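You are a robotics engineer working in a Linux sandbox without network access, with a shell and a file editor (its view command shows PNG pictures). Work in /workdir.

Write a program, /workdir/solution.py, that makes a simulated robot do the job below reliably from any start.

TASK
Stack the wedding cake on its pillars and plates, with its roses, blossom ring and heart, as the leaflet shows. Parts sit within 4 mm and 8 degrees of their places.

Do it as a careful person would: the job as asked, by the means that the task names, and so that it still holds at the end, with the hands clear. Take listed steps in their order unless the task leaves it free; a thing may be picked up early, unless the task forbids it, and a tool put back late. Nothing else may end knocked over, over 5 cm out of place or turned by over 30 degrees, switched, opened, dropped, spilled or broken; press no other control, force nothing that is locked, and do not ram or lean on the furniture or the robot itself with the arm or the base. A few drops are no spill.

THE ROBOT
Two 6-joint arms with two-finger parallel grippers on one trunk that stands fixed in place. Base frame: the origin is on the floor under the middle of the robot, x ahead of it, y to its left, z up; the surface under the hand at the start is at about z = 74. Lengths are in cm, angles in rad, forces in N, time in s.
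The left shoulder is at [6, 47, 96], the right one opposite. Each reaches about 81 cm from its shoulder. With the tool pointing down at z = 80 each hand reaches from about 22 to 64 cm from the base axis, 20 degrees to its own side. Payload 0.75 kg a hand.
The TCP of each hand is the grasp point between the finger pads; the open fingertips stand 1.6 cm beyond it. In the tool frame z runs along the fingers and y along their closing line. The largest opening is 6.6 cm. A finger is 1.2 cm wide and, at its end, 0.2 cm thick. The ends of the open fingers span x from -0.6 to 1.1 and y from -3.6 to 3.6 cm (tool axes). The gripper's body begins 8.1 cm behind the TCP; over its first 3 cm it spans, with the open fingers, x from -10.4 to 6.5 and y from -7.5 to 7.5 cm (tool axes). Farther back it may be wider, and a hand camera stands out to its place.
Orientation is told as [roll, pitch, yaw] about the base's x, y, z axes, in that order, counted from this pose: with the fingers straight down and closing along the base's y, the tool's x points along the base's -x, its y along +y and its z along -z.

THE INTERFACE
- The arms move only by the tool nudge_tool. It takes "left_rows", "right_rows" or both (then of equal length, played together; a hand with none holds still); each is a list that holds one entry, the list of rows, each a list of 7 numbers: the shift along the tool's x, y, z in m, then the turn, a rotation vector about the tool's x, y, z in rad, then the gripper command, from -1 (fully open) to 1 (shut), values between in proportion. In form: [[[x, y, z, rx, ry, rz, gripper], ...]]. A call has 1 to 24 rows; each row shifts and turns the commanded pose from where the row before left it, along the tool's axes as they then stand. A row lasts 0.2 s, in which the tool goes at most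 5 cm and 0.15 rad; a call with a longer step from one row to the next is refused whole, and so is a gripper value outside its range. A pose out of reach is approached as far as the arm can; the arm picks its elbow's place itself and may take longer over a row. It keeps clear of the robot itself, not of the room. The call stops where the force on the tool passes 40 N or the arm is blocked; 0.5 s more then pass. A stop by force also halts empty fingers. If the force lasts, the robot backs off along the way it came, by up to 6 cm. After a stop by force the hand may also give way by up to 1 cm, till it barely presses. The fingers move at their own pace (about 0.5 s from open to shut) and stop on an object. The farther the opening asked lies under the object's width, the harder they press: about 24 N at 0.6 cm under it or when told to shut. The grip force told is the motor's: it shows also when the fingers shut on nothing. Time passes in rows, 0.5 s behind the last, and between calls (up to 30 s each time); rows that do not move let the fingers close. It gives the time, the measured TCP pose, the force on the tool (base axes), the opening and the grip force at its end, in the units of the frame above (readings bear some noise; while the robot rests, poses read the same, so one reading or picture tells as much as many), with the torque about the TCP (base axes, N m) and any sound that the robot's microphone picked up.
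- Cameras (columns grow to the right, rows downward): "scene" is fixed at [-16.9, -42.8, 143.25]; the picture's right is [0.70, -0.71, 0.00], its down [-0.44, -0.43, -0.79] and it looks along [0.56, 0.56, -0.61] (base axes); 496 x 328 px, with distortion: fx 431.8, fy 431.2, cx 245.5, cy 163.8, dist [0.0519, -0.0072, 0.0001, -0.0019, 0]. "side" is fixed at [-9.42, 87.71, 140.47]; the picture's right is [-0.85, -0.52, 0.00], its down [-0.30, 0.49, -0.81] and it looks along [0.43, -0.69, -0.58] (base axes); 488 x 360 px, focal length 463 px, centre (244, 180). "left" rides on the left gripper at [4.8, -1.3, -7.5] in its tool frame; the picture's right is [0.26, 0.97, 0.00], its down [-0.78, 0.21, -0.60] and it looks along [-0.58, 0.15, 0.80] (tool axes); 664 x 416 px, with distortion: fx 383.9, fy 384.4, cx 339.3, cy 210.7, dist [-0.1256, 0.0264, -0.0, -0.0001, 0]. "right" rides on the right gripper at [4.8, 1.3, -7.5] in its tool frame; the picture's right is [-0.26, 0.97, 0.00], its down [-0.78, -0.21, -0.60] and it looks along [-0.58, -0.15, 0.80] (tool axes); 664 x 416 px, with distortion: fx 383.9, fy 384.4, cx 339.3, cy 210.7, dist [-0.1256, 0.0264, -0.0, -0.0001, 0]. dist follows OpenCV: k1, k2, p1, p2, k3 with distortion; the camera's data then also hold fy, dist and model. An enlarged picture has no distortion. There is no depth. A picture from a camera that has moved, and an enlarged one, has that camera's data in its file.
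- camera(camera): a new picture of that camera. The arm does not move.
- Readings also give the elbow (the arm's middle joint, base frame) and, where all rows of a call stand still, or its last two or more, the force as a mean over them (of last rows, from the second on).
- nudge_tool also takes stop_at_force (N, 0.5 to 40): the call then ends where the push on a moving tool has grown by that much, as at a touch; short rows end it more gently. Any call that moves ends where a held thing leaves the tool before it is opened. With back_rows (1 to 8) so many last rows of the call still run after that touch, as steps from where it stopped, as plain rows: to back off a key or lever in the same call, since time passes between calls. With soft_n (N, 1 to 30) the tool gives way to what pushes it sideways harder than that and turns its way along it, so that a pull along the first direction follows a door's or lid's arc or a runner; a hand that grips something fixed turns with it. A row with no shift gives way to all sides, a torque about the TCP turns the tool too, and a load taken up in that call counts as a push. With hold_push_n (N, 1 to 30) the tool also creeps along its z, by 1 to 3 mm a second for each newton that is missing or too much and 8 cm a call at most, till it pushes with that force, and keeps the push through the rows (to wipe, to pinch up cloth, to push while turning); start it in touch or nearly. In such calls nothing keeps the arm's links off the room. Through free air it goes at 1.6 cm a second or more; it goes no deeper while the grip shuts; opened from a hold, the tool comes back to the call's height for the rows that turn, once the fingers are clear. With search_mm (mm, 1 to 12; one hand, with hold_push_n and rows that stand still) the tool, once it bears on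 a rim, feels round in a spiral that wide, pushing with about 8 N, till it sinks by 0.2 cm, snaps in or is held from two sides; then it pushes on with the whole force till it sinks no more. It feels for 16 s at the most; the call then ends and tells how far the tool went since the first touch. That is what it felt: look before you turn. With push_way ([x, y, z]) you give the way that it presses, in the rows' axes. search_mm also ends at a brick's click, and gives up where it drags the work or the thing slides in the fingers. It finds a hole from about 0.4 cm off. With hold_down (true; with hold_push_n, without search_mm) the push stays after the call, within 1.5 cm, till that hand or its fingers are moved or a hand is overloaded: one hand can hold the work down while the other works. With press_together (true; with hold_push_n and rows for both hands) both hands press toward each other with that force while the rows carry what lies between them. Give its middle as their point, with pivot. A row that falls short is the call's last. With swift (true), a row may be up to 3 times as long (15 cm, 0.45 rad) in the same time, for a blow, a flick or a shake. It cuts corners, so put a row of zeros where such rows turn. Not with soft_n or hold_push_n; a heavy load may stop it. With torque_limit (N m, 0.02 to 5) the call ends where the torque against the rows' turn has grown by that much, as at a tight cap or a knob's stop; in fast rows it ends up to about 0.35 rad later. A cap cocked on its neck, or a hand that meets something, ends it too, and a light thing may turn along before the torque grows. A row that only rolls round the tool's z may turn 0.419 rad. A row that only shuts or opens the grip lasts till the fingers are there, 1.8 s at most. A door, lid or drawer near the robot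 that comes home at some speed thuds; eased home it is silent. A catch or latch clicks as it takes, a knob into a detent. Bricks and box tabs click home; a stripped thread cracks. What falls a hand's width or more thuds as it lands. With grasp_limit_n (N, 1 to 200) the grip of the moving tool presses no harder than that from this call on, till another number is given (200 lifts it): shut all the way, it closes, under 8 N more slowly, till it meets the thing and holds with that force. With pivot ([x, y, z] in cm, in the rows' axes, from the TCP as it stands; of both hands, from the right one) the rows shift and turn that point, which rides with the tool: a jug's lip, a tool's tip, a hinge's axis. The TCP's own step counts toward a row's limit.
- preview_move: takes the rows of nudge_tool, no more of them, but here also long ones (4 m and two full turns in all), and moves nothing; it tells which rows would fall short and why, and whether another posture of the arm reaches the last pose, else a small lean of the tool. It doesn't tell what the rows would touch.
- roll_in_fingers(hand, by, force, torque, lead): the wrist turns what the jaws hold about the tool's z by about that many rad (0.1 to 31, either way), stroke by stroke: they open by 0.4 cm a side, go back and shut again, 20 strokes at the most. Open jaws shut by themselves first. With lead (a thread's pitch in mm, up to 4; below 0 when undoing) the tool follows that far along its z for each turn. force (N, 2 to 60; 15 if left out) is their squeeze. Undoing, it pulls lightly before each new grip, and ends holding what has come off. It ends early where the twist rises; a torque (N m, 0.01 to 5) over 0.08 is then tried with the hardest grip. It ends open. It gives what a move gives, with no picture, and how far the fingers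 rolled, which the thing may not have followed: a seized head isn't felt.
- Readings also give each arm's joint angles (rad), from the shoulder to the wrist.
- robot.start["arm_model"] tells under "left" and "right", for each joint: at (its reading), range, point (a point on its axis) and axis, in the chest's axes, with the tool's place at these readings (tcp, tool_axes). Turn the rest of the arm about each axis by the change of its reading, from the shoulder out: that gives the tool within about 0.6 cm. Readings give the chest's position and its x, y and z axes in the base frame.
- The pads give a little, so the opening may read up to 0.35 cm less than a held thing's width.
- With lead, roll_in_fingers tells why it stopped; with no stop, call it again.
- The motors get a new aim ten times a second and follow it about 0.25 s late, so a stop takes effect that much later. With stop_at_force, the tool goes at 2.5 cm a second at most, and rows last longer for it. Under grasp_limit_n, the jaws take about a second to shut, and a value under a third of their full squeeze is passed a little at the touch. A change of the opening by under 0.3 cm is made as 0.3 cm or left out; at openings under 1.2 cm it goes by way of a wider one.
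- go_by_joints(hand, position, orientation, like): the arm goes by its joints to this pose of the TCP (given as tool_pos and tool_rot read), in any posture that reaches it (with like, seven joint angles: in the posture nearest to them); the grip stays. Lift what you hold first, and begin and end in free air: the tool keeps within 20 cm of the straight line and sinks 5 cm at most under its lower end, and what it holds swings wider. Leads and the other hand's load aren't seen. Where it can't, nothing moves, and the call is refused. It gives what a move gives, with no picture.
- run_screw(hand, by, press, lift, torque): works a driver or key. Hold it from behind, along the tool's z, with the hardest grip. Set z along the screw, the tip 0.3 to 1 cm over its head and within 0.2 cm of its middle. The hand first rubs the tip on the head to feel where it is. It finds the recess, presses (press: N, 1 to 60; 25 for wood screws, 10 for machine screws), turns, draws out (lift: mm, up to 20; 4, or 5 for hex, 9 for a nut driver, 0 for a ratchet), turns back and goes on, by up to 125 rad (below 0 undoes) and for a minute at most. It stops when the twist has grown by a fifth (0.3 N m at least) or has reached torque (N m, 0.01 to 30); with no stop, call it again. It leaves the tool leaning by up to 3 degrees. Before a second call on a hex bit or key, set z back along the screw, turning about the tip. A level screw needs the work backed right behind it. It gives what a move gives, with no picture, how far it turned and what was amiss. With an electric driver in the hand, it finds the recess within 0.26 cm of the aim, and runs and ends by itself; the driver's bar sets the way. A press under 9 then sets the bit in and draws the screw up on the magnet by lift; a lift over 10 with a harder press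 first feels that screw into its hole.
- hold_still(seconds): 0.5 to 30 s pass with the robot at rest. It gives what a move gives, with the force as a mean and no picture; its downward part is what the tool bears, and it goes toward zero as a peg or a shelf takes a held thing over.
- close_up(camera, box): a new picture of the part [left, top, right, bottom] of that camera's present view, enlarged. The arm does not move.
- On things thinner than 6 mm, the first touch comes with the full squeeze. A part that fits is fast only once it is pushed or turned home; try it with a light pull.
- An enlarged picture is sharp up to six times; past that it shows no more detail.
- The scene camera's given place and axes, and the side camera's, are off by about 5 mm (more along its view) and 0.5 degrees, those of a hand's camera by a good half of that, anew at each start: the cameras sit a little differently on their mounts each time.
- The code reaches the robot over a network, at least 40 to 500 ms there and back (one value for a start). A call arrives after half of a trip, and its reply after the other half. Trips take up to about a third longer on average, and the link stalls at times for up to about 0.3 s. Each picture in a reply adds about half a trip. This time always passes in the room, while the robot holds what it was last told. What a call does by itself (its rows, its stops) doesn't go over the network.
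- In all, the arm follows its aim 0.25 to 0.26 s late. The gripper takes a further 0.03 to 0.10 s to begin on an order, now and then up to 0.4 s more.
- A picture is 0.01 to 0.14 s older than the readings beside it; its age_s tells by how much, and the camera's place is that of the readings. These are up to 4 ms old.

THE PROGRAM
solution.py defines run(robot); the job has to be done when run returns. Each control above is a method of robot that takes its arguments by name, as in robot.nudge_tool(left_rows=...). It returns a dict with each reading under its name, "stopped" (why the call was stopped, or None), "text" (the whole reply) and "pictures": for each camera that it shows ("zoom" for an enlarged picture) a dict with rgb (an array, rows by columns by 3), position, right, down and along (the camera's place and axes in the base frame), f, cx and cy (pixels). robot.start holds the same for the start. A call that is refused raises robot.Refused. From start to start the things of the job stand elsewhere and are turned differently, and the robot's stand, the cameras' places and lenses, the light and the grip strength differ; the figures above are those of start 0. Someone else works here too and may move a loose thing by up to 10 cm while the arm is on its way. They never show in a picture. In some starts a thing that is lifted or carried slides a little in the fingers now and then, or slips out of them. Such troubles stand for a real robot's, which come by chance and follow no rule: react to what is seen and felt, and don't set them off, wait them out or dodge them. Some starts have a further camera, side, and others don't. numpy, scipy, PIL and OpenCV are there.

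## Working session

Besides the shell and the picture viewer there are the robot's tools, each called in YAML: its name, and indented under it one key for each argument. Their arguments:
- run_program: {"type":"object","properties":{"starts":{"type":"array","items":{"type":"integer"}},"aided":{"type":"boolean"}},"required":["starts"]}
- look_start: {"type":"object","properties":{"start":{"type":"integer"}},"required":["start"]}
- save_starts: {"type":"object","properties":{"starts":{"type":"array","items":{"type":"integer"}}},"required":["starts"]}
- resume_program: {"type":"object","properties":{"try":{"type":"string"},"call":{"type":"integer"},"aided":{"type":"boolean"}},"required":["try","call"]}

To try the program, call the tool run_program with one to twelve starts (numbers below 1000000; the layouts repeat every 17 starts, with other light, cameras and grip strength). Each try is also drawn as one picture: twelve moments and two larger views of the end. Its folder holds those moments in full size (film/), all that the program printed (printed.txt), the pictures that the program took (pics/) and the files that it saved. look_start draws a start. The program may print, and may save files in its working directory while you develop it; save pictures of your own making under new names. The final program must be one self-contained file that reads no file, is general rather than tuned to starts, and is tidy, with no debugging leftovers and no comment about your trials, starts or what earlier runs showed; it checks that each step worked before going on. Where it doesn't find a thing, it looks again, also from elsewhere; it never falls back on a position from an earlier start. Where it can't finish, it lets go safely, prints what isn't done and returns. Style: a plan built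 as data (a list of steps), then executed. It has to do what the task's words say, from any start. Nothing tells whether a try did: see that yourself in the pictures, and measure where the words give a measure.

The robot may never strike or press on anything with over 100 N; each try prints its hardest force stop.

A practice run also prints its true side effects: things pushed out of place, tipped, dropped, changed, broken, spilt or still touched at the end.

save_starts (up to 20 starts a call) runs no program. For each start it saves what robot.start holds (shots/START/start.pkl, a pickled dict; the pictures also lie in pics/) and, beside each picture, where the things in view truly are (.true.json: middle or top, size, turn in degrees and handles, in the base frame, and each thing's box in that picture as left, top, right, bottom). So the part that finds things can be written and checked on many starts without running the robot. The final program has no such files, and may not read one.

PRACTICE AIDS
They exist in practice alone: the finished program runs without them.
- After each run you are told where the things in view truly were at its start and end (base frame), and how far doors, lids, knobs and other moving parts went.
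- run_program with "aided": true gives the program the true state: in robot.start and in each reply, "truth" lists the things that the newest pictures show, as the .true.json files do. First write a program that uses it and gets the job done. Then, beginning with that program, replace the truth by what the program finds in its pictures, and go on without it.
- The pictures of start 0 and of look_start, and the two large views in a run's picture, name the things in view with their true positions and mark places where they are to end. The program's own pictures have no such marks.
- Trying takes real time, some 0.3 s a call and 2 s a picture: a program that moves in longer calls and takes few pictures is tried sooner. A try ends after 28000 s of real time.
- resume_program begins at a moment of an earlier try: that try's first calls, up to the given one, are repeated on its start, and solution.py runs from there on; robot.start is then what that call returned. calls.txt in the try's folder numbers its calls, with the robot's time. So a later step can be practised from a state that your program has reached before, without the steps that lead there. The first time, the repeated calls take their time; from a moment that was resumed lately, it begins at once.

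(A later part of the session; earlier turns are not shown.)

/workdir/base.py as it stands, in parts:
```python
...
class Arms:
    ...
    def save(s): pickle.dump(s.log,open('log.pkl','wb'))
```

```bash
cd /workdir; cat solution.py; cat exp7.py; cat t2.py; ls runs; ls runs/009_start0 | head
```

```text
import numpy as np
from scipy.spatial.transform import Rotation as Rot
R0=np.diag([-1.,1,-1])
def rx(a): c,s=np.cos(a),np.sin(a); return np.array([[1,0,0],[0,c,-s],[0,s,c]])
def ry(a): c,s=np.cos(a),np.sin(a); return np.array([[c,0,s],[0,1,0],[-s,0,c]])
def rz(a): c,s=np.cos(a),np.sin(a); return np.array([[c,-s,0],[s,c,0],[0,0,1]])
TOOL=np.array([[0,0,1.],[0,1,0],[-1,0,0]])
SH={'left':np.array([6,47,96.]),'right':np.array([6,-47,96.])}
SG={'left':-1,'right':1}
UP=np.array([5.955,0,30.0]);FORE=30.0;HAND=19.97
LO=np.array([-3.054,-1.815,0.035,-3.054,-1.833,-3.054]);HI=np.array([3.054,1.222,3.107,3.054,2.199,3.054])
def q6(r,h):
    q=r[h+'_joint angles'];return np.array(q[:2]+q[3:],float)
def chain(h,q):
    s=SG[h]
    A=rz(s*q[0]);B=A@ry(q[1]);e=SH[h]+B@UP
    C=B@ry(q[2]-np.pi/2);w=e+C[:,0]*FORE
    D=C@rx(s*q[3]);E=D@ry(q[4]);F=E@rx(s*q[5])
    p=w+F[:,0]*HAND
    axes=np.array([[0,0,s],A[:,1],A[:,1],s*C[:,0],D[:,1],s*E[:,0]])
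    pts=np.array([SH[h],SH[h],e,w,w,w])
    return p,F@TOOL,axes,pts
def fk(h,q): return chain(h,q)[:2]
def jac(h,q):
    p,R,ax,pts=chain(h,q)
    return np.vstack([np.cross(ax,p-pts).T,ax.T])
def ik(h,p,R):
    s=SG[h];w=p-R[:,2]*HAND-SH[h]
    a=np.arctan2(w[1],w[0]);r=np.hypot(w[0],w[1]);d=np.hypot(r,w[2]);U=np.linalg.norm(UP);off=np.arctan2(UP[0],UP[2])
    c=(d*d-U*U-FORE**2)/(2*U*FORE)
    if abs(c)>1: return None
    b=np.arccos(c)
    q2=np.arctan2(r,w[2])-np.arctan2(FORE*np.sin(b),U+FORE*np.cos(b))-off
    q3=b+off
    M=(rz(a)@ry(q2+q3-np.pi/2)).T@R@TOOL.T
    q5=np.arccos(np.clip(M[0,0],-1,1))
    q4=np.arctan2(M[1,0],-M[2,0]);qq=np.arctan2(M[0,1],M[0,2])
    return np.array([s*a,q2,q3,s*q4,q5,s*qq])
def toolR(az,tilt,roll=0.):
    return rz(az)@ry(-tilt)@R0@rz(roll)
import numpy as np, time, pickle
from PIL import Image
from scipy.spatial.transform import Rotation as Rot
def rmat(rpy): return Rot.from_euler('xyz',rpy).as_matrix()@np.diag([-1.,1,-1])
def pose(r,h): return np.array(r[h+'_tool_pos'],float), rmat(r[h+'_tool_rot'])
def rows_to(p0,Ra,p1,Rb,g,step=3.0,rstep=0.12):
    rv=Rot.from_matrix(Ra.T@Rb).as_rotvec()
    n=int(max(1,np.ceil(np.linalg.norm(p1-p0)/step),np.ceil(np.linalg.norm(rv)/rstep)))
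    rows=[];R=Ra
    for i in range(n):
        d=R.T@(p1-p0)/n/100
        rows.append([*map(float,d),*map(float,rv/n),float(g)])
        R=R@Rot.from_rotvec(rv/n).as_matrix()
    return rows
class Arms:
    def __init__(s,robot):
        s.robot=robot; s.r=robot.start
        s.cmd={h:pose(s.r,h) for h in ('left','right')}
        s.g={'left':-1,'right':-1}
        s.log=[dict(kind='start',r={k:v for k,v in s.r.items() if k!='pictures'})]
    def go(s,h,p,R=None,g=None,step=3.0,rstep=0.12,**kw):
        p=np.array(p,float)
        if R is None: R=s.cmd[h][1]
        if g is not None: s.g[h]=g
        rows=rows_to(*s.cmd[h],p,R,s.g[h],step,rstep)
        while rows:
            s.r=s.robot.nudge_tool(**{h+'_rows':[rows[:24]]},**kw); rows=rows[24:]
        s.cmd[h]=(p,R)
        m,Rm=pose(s.r,h)
        s.log.append(dict(kind='go',h=h,cmd=(p,R),r=s.r))
        s.say(h)
        return s.r
    def say(s,h):
        p,R=s.cmd[h];m,Rm=pose(s.r,h)
        print(h,'cmd',p.round(2),'err',(m-p).round(2),'rot err',np.degrees(Rot.from_matrix(Rm@R.T).as_rotvec()).round(2),'F',s.r[h+'_force'],'w',s.r[h+'_gripper_width'],s.r['stopped'],'t',s.r['t'])
    def pic(s,cam,box=None,name=None):
        r=s.robot.close_up(camera=cam,box=[int(b) for b in box]) if box is not None else s.robot.camera(camera=cam)
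        p=r['pictures']['zoom' if box is not None else cam]
        s.log.append(dict(kind='pic',h=cam,pic=p,r=s.r,name=name,box=box,truth=r.get('truth')))
        if name: Image.fromarray(p['rgb']).save(name+'.png')
        return p
    def save(s): pickle.dump(s.log,open('log.pkl','wb'))
MOUNT={'left':np.array([4.83,-1.28,-7.5]),'right':np.array([4.83,1.28,-7.5])}
def okq(q): return q is not None and (q>LO+0.08).all() and (q<HI-0.08).all() and q[2]>0.55 and q[4]>0.3
def view_pose(h,X,dist,az,tilt,roll=0):
    R=toolR(az,tilt,roll);ray=np.array([-0.37,0.1*-SG[h],0.92])
    return X-R@(MOUNT[h]+ray*dist),R
def survey_poses(h,cake):
    s=-SG[h];out=[]
    def add(X,dist,daz,tilt,roll=0):
        X=np.array(X,float);rad=np.arctan2(*(X-SH[h])[1::-1])
        for k in range(14):
            p,R=view_pose(h,X,dist,rad+daz*max(0.3,1-0.06*k),tilt+0.06*k,roll)
            if okq(ik(h,p,R)) and p[2]>90 and p[0]>21: out.append((p,R));return
    x,y=cake[:2]
    for dist,daz,tilt,roll in ((27,0.9,0.0,0),(24,0.5,0.55,0.5),(30,0,-0.1,0),(24,-0.5,0.5,-0.5),(27,-0.9,0.1,0)): add([x,y,80.5],dist,daz*s,tilt,roll*s)
    add([x+17,y+s*8,75],30,0,0)
    add([x+9,y+s*21,76],29,s*0.5,-0.2)
    add([x-4,y+s*20,76],29,-s*0.5,-0.3)
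    add([x-4,y+s*34,76],29,-s*0.6,-0.3)
    add([x+10,y+s*37,76],30,0,-0.2)
    add([x+4,y+s*26,76],32,s*0.6,0.15)
    return out
def jgo(A,h,p,R):
    q0=ik(h,*A.cmd[h]);q1=ik(h,p,R)
    n=int(np.ceil(max(np.linalg.norm(p-A.cmd[h][0])/3.2,abs(q1-q0).max()/0.11,Rot.from_matrix(R@A.cmd[h][1].T).magnitude()/0.11)))
    rows=[]
    for t in np.arange(1,n+1)/n:
        b=fk(h,q0+t*(q1-q0));rows+=rows_to(*A.cmd[h],*b,A.g[h],4.9,0.148);A.cmd[h]=b
    while rows:
        A.r=A.robot.nudge_tool(**{h+'_rows':[rows[:24]]});rows=rows[24:]
    A.log.append(dict(kind='go',h=h,cmd=A.cmd[h],r=A.r))
    e=np.linalg.norm(pose(A.r,h)[0]-p)
    if e>2.5 or A.r['stopped']: print(h,p.round(1),e,A.r['stopped'])
def run(robot):
    A=Arms(robot)
    A.log[0]['pics']=robot.start['pictures']
    cake=[np.array(t['centre']) for t in robot.start['truth'] if t['name'].startswith('bottom')][0]
    jgo(A,'right',np.array([32,-34,102.]),toolR(0.4,0.1))
    for h in ('left','right'):
        for p,R in survey_poses(h,cake):
            jgo(A,h,p,R);A.pic(h,[0,0,664,416])
        if h=='left': jgo(A,'left',np.array([32,45,102.]),toolR(0,0.1))
    for l in A.log:
        l.pop('truth',None)
        if l['kind']!='start': l['r']={k:v for k,v in l['r'].items() if k not in('truth','text')}
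    A.save()
OFF={'left':np.radians([-0.13,0.52,-0.54,-1.02,1.54,-1.07]),'right':np.radians([0.77,0.24,-0.06,-2.68,0.26,-0.14])}
CAMP={'left':np.array([4.8,-1.3,-7.4]),'right':np.array([4.8,1.3,-7.3])}
def true(r,h): return fk(h,ik(h,*pose(r,h))+OFF[h])
def read(h,p,R): return fk(h,ik(h,np.array(p,float),R)-OFF[h])
def gw(w): return 1-2*w/6.6
class TA(Arms):
    def say(s,h): pass
    def to(s,h,p,R,n=0,**kw):
        pr,Rr=read(h,p,R)
        s.go(h,pr,Rr,**kw)
        for i in range(n):
            m,Rm=pose(s.r,h)
            if np.linalg.norm(m-pr)<0.08 or s.r['stopped']: break
            s.go(h,s.cmd[h][0]+pr-m,Rr,**kw)
        t,Rt=true(s.r,h)
        print(h[0],np.round(p,1),'err',(t-p).round(2),s.r[h+'_force'],s.r[h+'_gripper_width'],s.r[h+'_gripper_force'],s.r['stopped'] or '')
    def grip(s,h,g,**kw):
        s.g[h]=g
        s.r=s.robot.nudge_tool(**{h+'_rows':[[[0,0,0,0,0,0,g]]]},**kw)
        print('  grip',g,s.r[h+'_gripper_width'],s.r[h+'_gripper_force'],s.r[h+'_force'],s.r['stopped'] or '')
    def zoom(s,h,X,half,name):
        c=s.pic(h,[0,0,664,416]);p,R=pose(s.r,h);pt,Rt=true(s.r,h)
        Y=R@(Rt.T@(np.array(X,float)-pt))+p-c['position']
        d=Y@c['along'];u=339+384*(Y@c['right'])/d;v=211+384*(Y@c['down'])/d;k=half*384/d
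        return s.pic(h,[max(0,u-k*1.6),max(0,v-k),min(664,u+k*1.6),min(416,v+k)],name)
import pickle,cv2,sys
from kin import *
from base import *
from scipy.optimize import least_squares
np.set_printoptions(precision=2,suppress=True,linewidth=200)
L=pickle.load(open('runs/005_start7/log.pkl','rb'))
cake=[t for t in L[0]['r']['truth'] if t['name'].startswith('bottom')][0]
C=np.array(cake['centre']);yaw=np.radians(cake['yaw']+90)
def feats(g):
    rp,rc,zp,zc,zs=g
    P=[[0,0,zs]]+[[rc*np.cos(a),rc*np.sin(a),zc] for a in yaw+np.arange(4)*np.pi/2]+[[rp*np.cos(a),rp*np.sin(a),zp] for a in yaw+np.pi/4+np.arange(4)*np.pi/2]
    return np.array(P)+[C[0],C[1],0]
def blobs(rgb):
    f=cv2.GaussianBlur(rgb.astype(np.float32),(0,0),0.7)+4
    r,g,b=f.transpose(2,0,1);s=r+g+b
    out=[]
    for k,m in enumerate([((g-np.maximum(r,b))/s>0.03),((r-b)/s>0.14)&((g-b)/s>0.08)]):
        m=m.astype(np.uint8)
        cs,_=cv2.findContours(m,cv2.RETR_EXTERNAL,cv2.CHAIN_APPROX_NONE) if k==0 else cv2.findContours(m,cv2.RETR_LIST,cv2.CHAIN_APPROX_NONE)
        for c in cs:
            c=cv2.convexHull(c);M=cv2.moments(c)
            if 40<M['m00']<1500 and c[:,0,1].min()>1:
                x,y,w,h=cv2.boundingRect(c)
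                if s[max(0,y-3):y+h+3,max(0,x-3):x+w+3].min()<40 and k==1: continue
                out.append((k,M['m10']/M['m00'],M['m01']/M['m00'],M['m00']))
    return np.array(out)
def proj(pic,Rc,pc,X):
    Y=(X-pc)@Rc
    return Y[:,:2]/Y[:,2:]*pic['f']+[pic['cx'],pic['cy']]
g0=[4.6,7.3,81.1,81.1,81.4]
V=[]
for l in L:
    if l['kind']!='pic' or l['box']!=[0,0,664,416]: continue
    pic=l['pic'];Rc=np.array([pic['right'],pic['down'],pic['along']]).T;pc=pic['position']
    B=blobs(pic['rgb']);U=proj(pic,Rc,pc,feats(g0));kind=np.array([0]*5+[1]*4)
    best=None
    for b in B[B[:,0]==0]:
        d=b[1:3]-U[0]
        if np.linalg.norm(d)>70: continue
        D=np.linalg.norm(U[:,None]+d-B[None,:,1:3],axis=2)+1e3*(kind[:,None]!=B[None,:,0])
        sc=np.minimum(D.min(1),20).sum()
        if best is None or sc<best[0]: best=(sc,D)
    D=best[1];ok=D.min(1)<20
    V.append(dict(l=l,pic=pic,Rc=Rc,pc=pc,idx=np.where(ok)[0],uv=B[D.argmin(1)[ok],1:3]))
def res(x):
    g=[x[0],x[1],x[2],x[3],81.4];X=feats(g);out=[]
    for i,v in enumerate(V):
        d=x[4+6*i:10+6*i]
        out.append((proj(v['pic'],Rot.from_rotvec(d[3:]).as_matrix()@v['Rc'],v['pc']+d[:3],X[v['idx']])-v['uv']).ravel())
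        out.append(d[:3]*0.05)
    return np.concatenate(out)
s=least_squares(res,np.r_[g0[:4],np.zeros(6*len(V))],loss='soft_l1',f_scale=0.5)
print(s.x[:4],np.median(abs(s.fun)))
for i,v in enumerate(V):
    d=s.x[4+6*i:10+6*i];h=v['l']['h'];p,R=pose(v['l']['r'],h)
    dR=Rot.from_rotvec(d[3:]).as_matrix();tp=v['pc']+d[:3]+dR@(p-v['pc'])
    print(h[0],len(v['idx']),'tcp',tp-p,'rot',np.degrees(d[3:]),'tool',np.degrees(R.T@d[3:]),'q',q6(v['l']['r'],h))
print('------ kinematic fit')
G=[*s.x[:4],81.4];X=feats(G);free=s.x[4:].reshape(-1,6)
def grav(h,q):
    p,R,ax,pts=chain(h,q)
    ms=[(0.8,(pts[1]+pts[2])/2+0,1),(0.9,(pts[2]+pts[3])/2,2),(1.0,pts[3]+R[:,2]*8-R[:,0]*1.0,5)]
    t=np.zeros(6)
    for m,c,j in ms:
        for k in range(j+1): t[k]+=np.cross(c-pts[k],[0,0,-9.81*m/100])@ax[k]
    return t
for h in ('left','right'):
  W=[v for v in V if v['l']['h']==h]
  prev={}
  for v in W:
    v['pR']=pose(v['l']['r'],h);v['q']=ik(h,*v['pR']);v['g']=grav(h,v['q'])
    i=[k for k,l in enumerate(L) if l is v['l']][0]
    go=L[i-1];v['e']=ik(h,*go['cmd'])-v['q']
  for name,mask in dict(off=[1,0,0,0,0],offgrav=[1,1,0,0,0],offgravbase=[1,1,1,0,0],back=[1,1,0,1,0],gain=[1,1,0,0,1],all=[1,1,1,1,1]).items():
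    def cam(x,v):
        q=v['q']+x[0:6]+mask[1]*x[12:18]*v['g']+mask[3]*x[24:30]*np.tanh(v['e']/0.003)+mask[4]*x[30:36]*(v['q']-[1,.4,1.4,0,1.2,0])
        p,R=fk(h,q);p0,R0_=v['pR']
        pc=p+R@(R0_.T@(v['pc']-p0)+x[6:9]);Rc=R@Rot.from_rotvec(x[9:12]).as_matrix()@R0_.T@v['Rc']
        B=Rot.from_rotvec(mask[2]*x[21:24]).as_matrix()
        return B@Rc,B@(pc-SH[h])+SH[h]+mask[2]*x[18:21]
    sig=np.r_[[0.05]*6,[0.3]*3,[0.006]*3,[0.02]*6,[1]*3,[0.03]*3,[0.01]*6,[0.03]*6]
    def res(x):
        return np.concatenate([(proj(v['pic'],*cam(x,v),X[v['idx']])-v['uv']).ravel() for v in W]+[x/sig*0.3])
    r=least_squares(res,np.zeros(36),loss='soft_l1',f_scale=0.5,x_scale=sig);x=r.x
    print(h,name,'med',np.median(abs(r.fun[:-36])).round(2),'rms',np.sqrt(np.mean(r.fun[:-36]**2)).round(2),'off',np.degrees(x[:6]),'cam',x[6:9],np.degrees(x[9:12]))
    print('      grav',np.degrees(x[12:18]),'base',x[18:21],np.degrees(x[21:24]),'back',np.degrees(x[24:30]),'gain',100*x[30:36])
  for v in W: print(np.degrees(v['e']),v['g'], (jac(h,v['q']).T@np.r_[v['l']['r'][h+'_force'],np.array(v['l']['r'][h+'_ft_torque'])*100])/100)
002_start2
003_start0
004_start1
005_start7
006_start7
007_start7
008_start7
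009_start0
009_start1
009_start10
009_start11
009_start2
009_start3
009_start4
009_start5
009_start9
calls.txt
film
film.png
log.pkl
pics
printed.txt
solution.py
```

```bash
cd /workdir; ls runs/007_start7/*.png runs/008_start7/*.png runs/005_start7/*.png view | tr '\n' ' '; cat mont.py; python3 - <<'E'
import pickle,numpy as np
from PIL import Image
L=pickle.load(open('runs/009_start0/log.pkl','rb'))
P=[l['pic']['rgb'] for l in L if l['kind']=='pic']
print(len(P),P[0].shape)
for t in L[0]['r']['truth']: print(t)
for k in range(2):
    ims=P[11*k:11*k+11]+[P[0]*0]
    Image.fromarray(np.vstack([np.hstack(ims[3*i:3*i+3]) for i in range(4)])).save(f'view/s0_{k}.png')
E
```

```text
runs/005_start7/film.png runs/005_start7/l0a.png runs/005_start7/l0b.png runs/005_start7/l1a.png runs/005_start7/l1b.png runs/007_start7/film.png runs/007_start7/lplate_at.png runs/007_start7/lplate_own.png runs/007_start7/lplate_pre.png runs/007_start7/lplate_side.png runs/007_start7/lplate_under.png runs/007_start7/ltray.png runs/007_start7/mid_at.png runs/007_start7/mid_own.png runs/007_start7/mid_pre.png runs/007_start7/mid_side.png runs/007_start7/mid_under.png runs/007_start7/pillar_at.png runs/007_start7/pillar_own.png runs/007_start7/pillar_pre.png runs/007_start7/pillar_side.png runs/007_start7/pillar_under.png runs/007_start7/pink_at.png runs/007_start7/pink_own.png runs/007_start7/pink_pre.png runs/007_start7/pink_side.png runs/007_start7/pink_under.png runs/007_start7/red_at.png runs/007_start7/red_own.png runs/007_start7/red_pre.png runs/007_start7/red_side.png runs/007_start7/red_under.png runs/007_start7/rtray.png runs/008_start7/film.png runs/008_start7/grip0_2.0.png runs/008_start7/grip0_6.6.png runs/008_start7/grip1_2.0.png runs/008_start7/grip1_6.6.png runs/008_start7/heart_at.png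 runs/008_start7/heart_own.png runs/008_start7/heart_pre.png runs/008_start7/heart_side.png runs/008_start7/heart_under.png runs/008_start7/own0.png runs/008_start7/own1.png runs/008_start7/own2.png runs/008_start7/own3.png runs/008_start7/own4.png runs/008_start7/own5.png runs/008_start7/own6.6.png runs/008_start7/ring_at.png runs/008_start7/ring_own.png runs/008_start7/ring_pre.png runs/008_start7/ring_side.png runs/008_start7/ring_under.png runs/008_start7/splate_at.png runs/008_start7/splate_own.png runs/008_start7/splate_pre.png runs/008_start7/splate_side.png runs/008_start7/splate_under.png runs/008_start7/tip0_2.0.png runs/008_start7/tip0_6.6.png runs/008_start7/tip1_2.0.png runs/008_start7/tip1_6.6.png runs/008_start7/top_at.png runs/008_start7/top_own.png runs/008_start7/top_pre.png runs/008_start7/top_side.png runs/008_start7/top_under.png  view: a.png scene_0.png scene_1.png side_0.png side_1.png import sys
from PIL import Image
def mont(files,out,cols=2,scale=1.0):
    ims=[Image.open(f).convert('RGB') if isinstance(f,str) else f for f in files]
    ims=[i.resize((int(i.width*scale),int(i.height*scale)),Image.LANCZOS) for i in ims]
    W=max(i.width for i in ims);H=max(i.height for i in ims)
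    M=Image.new('RGB',(W*cols,H*((len(ims)+cols-1)//cols)))
    for k,i in enumerate(ims): M.paste(i,(k%cols*W,k//cols*H))
    M.save(out)
if __name__=='__main__':
    mont(sys.argv[4:],sys.argv[1],int(sys.argv[2]),float(sys.argv[3]))
22 (415, 664, 3)
{'name': 'bottom cake tier', 'centre': [37.1, 14.5, 78.1], 'size': [22.4, 22.4, 8.3], 'yaw': -87.0, 'tilt': 0, 'foot_top_z': [74.0, 82.3]}
{'name': 'pink sugar rose', 'centre': [35.8, 31.8, 76.4], 'size': [3.0, 2.8, 3.1], 'yaw': -88.0, 'tilt': 0, 'foot_top_z': [74.8, 78.0]}
{'name': 'pink sugar rose', 'centre': [35.6, -1.3, 76.4], 'size': [3.0, 2.8, 3.1], 'yaw': -90.0, 'tilt': 0, 'foot_top_z': [74.8, 78.0]}
{'name': 'pink sugar rose', 'centre': [35.6, 37.0, 76.4], 'size': [3.0, 2.8, 3.1], 'yaw': -88.0, 'tilt': 0, 'foot_top_z': [74.8, 78.0]}
{'name': 'pink sugar rose', 'centre': [35.6, -6.5, 76.4], 'size': [3.0, 2.8, 3.1], 'yaw': -90.0, 'tilt': 0, 'foot_top_z': [74.8, 78.0]}
{'name': 'red sugar rose', 'centre': [30.2, 31.5, 76.6], 'size': [3.6, 3.4, 3.6], 'yaw': -88.0, 'tilt': 0, 'foot_top_z': [74.8, 78.4]}
{'name': 'long pillar', 'centre': [46.0, 32.1, 77.9], 'size': [1.8, 1.8, 6.2], 'yaw': -88.0, 'tilt': 0, 'foot_top_z': [74.8, 81.0]}
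{'name': 'long pillar', 'centre': [48.4, -0.2, 77.9], 'size': [1.8, 1.8, 6.2], 'yaw': 175.0, 'tilt': 0, 'foot_top_z': [74.8, 81.0]}
{'name': 'long pillar', 'centre': [46.3, 40.7, 77.9], 'size': [1.8, 1.8, 6.2], 'yaw': 49.0, 'tilt': 0, 'foot_top_z': [74.8, 81.0]}
{'name': 'long pillar', 'centre': [47.2, -8.6, 77.9], 'size': [1.8, 1.8, 6.2], 'yaw': 80.0, 'tilt': 0, 'foot_top_z': [74.8, 81.0]}
{'name': 'large separator plate', 'centre': [33.2, -17.1, 76.5], 'size': [14.4, 14.4, 3.4], 'yaw': -90.0, 'tilt': 0, 'foot_top_z': [74.8, 78.2]}
{'name': 'middle cake tier', 'centre': [47.0, 53.5, 78.0], 'size': [12.4, 12.4, 6.4], 'yaw': -52.0, 'tilt': 0, 'foot_top_z': [74.8, 81.2]}
{'name': 'red sugar rose', 'centre': [30.0, -1.3, 76.6], 'size': [3.6, 3.4, 3.6], 'yaw': -90.0, 'tilt': 0, 'foot_top_z': [74.8, 78.4]}
{'name': 'short pillar', 'centre': [41.0, 32.0, 77.1], 'size': [1.8, 1.8, 4.6], 'yaw': -88.0, 'tilt': 0, 'foot_top_z': [74.8, 79.4]}
{'name': 'short pillar', 'centre': [40.8, -1.3, 77.1], 'size': [1.8, 1.8, 4.6], 'yaw': -90.0, 'tilt': 0, 'foot_top_z': [74.8, 79.4]}
{'name': 'short pillar', 'centre': [40.8, 37.1, 77.1], 'size': [1.8, 1.8, 4.6], 'yaw': -88.0, 'tilt': 0, 'foot_top_z': [74.8, 79.4]}
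```

View /workdir/view/s0_0.png

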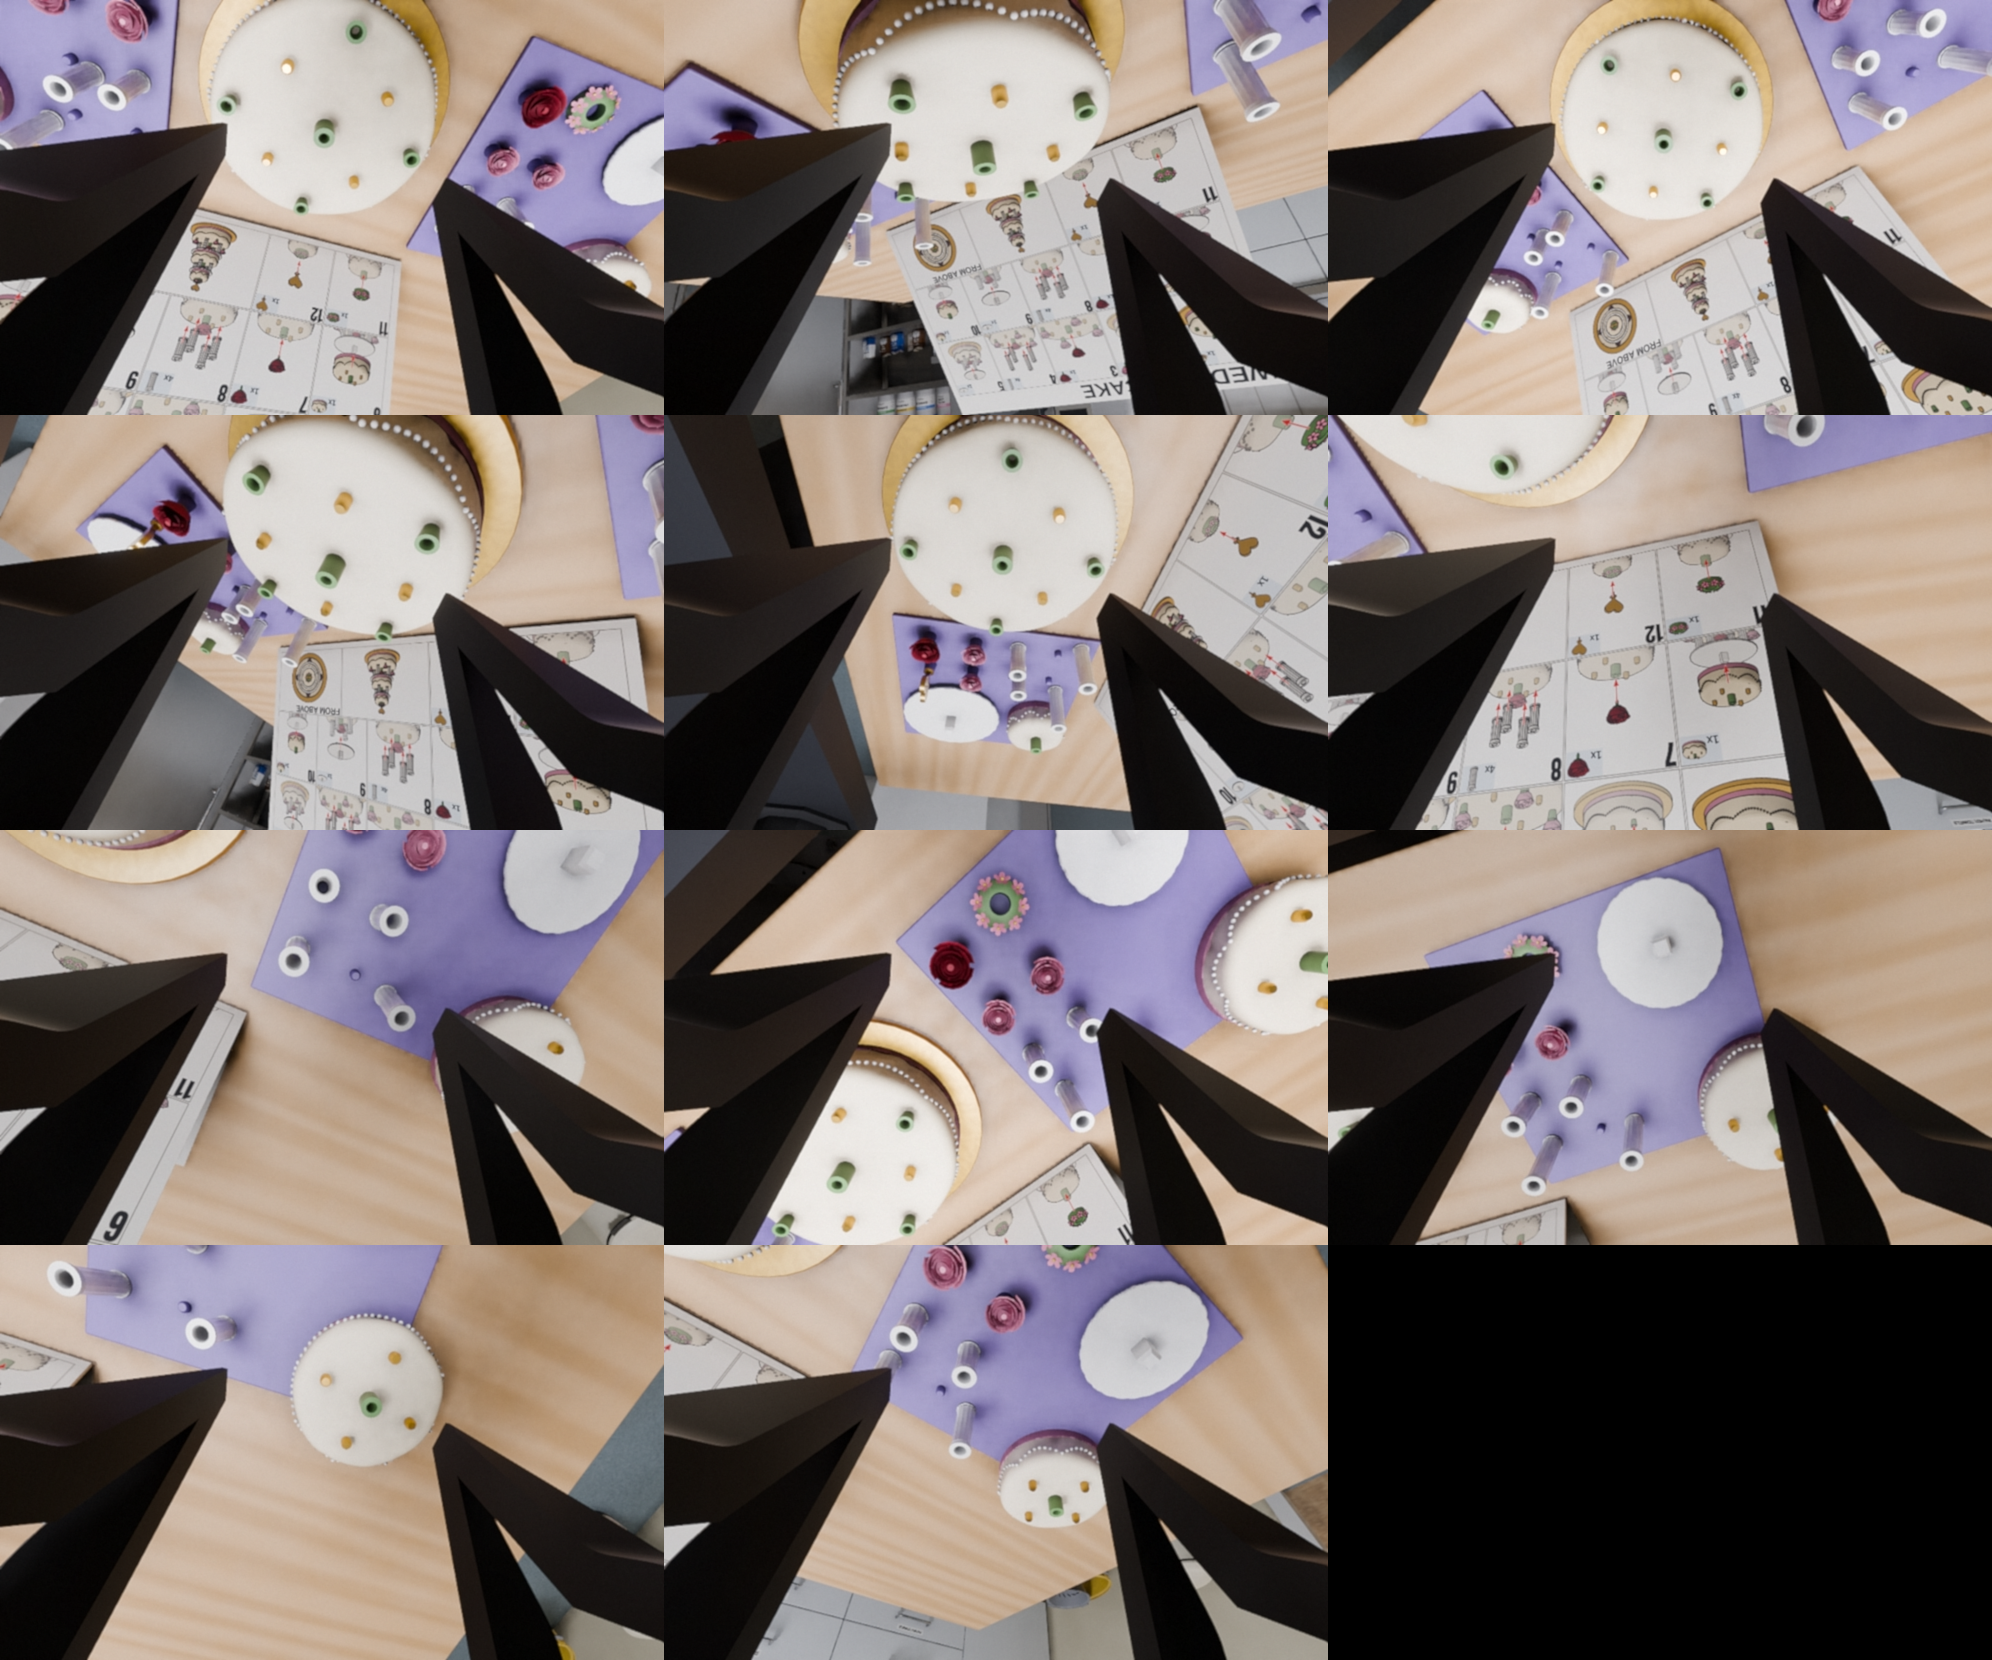

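View /workdir/view/s0_1.png

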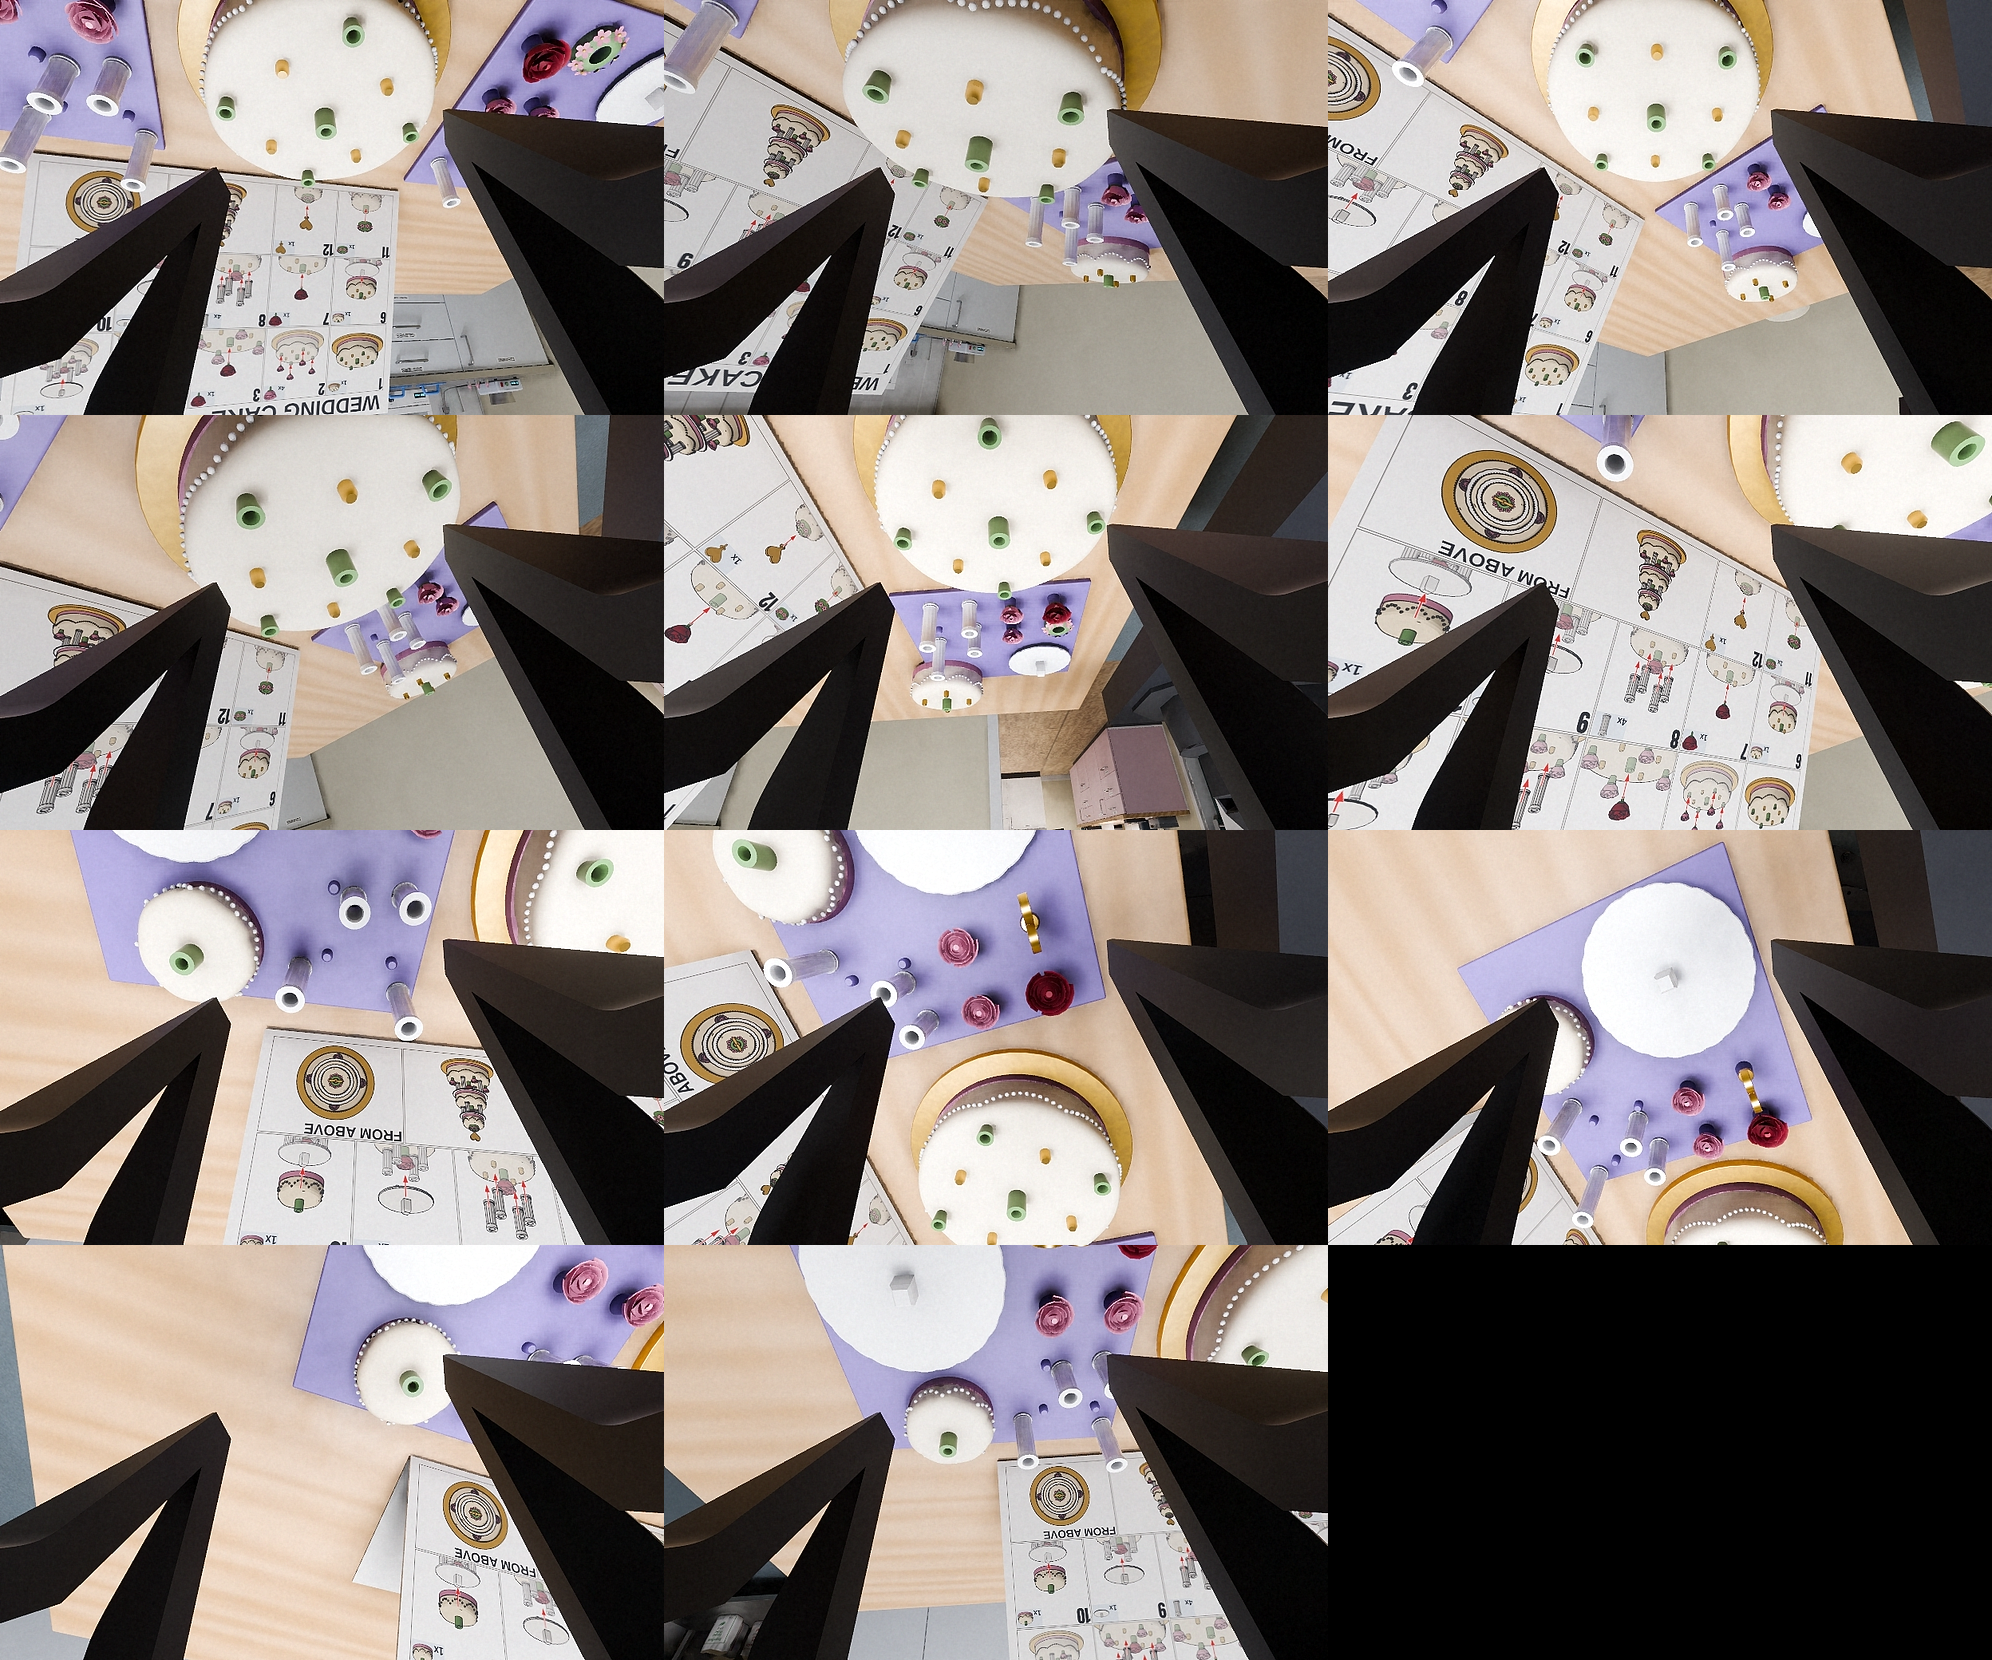

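```bash
cd /workdir; python3 - <<'E'
import pickle,numpy as np
from PIL import Image
rows=[]
for s in (1,2,3,4,5,9,10,11):
    L=pickle.load(open(f'runs/009_start{s}/log.pkl','rb'))
    P=[l['pic']['rgb'] for l in L if l['kind']=='pic']
    print(s,len(P))
    rows.append(np.hstack([P[i] for i in (10,len(P)-4,len(P)-1)]))
Image.fromarray(np.vstack(rows[:4])).save('view/a.png')
Image.fromarray(np.vstack(rows[4:])).save('view/b.png')
E
```

```text
1 22
2 22
3 22
4 22
5 22
9 22
10 22
11 22
```

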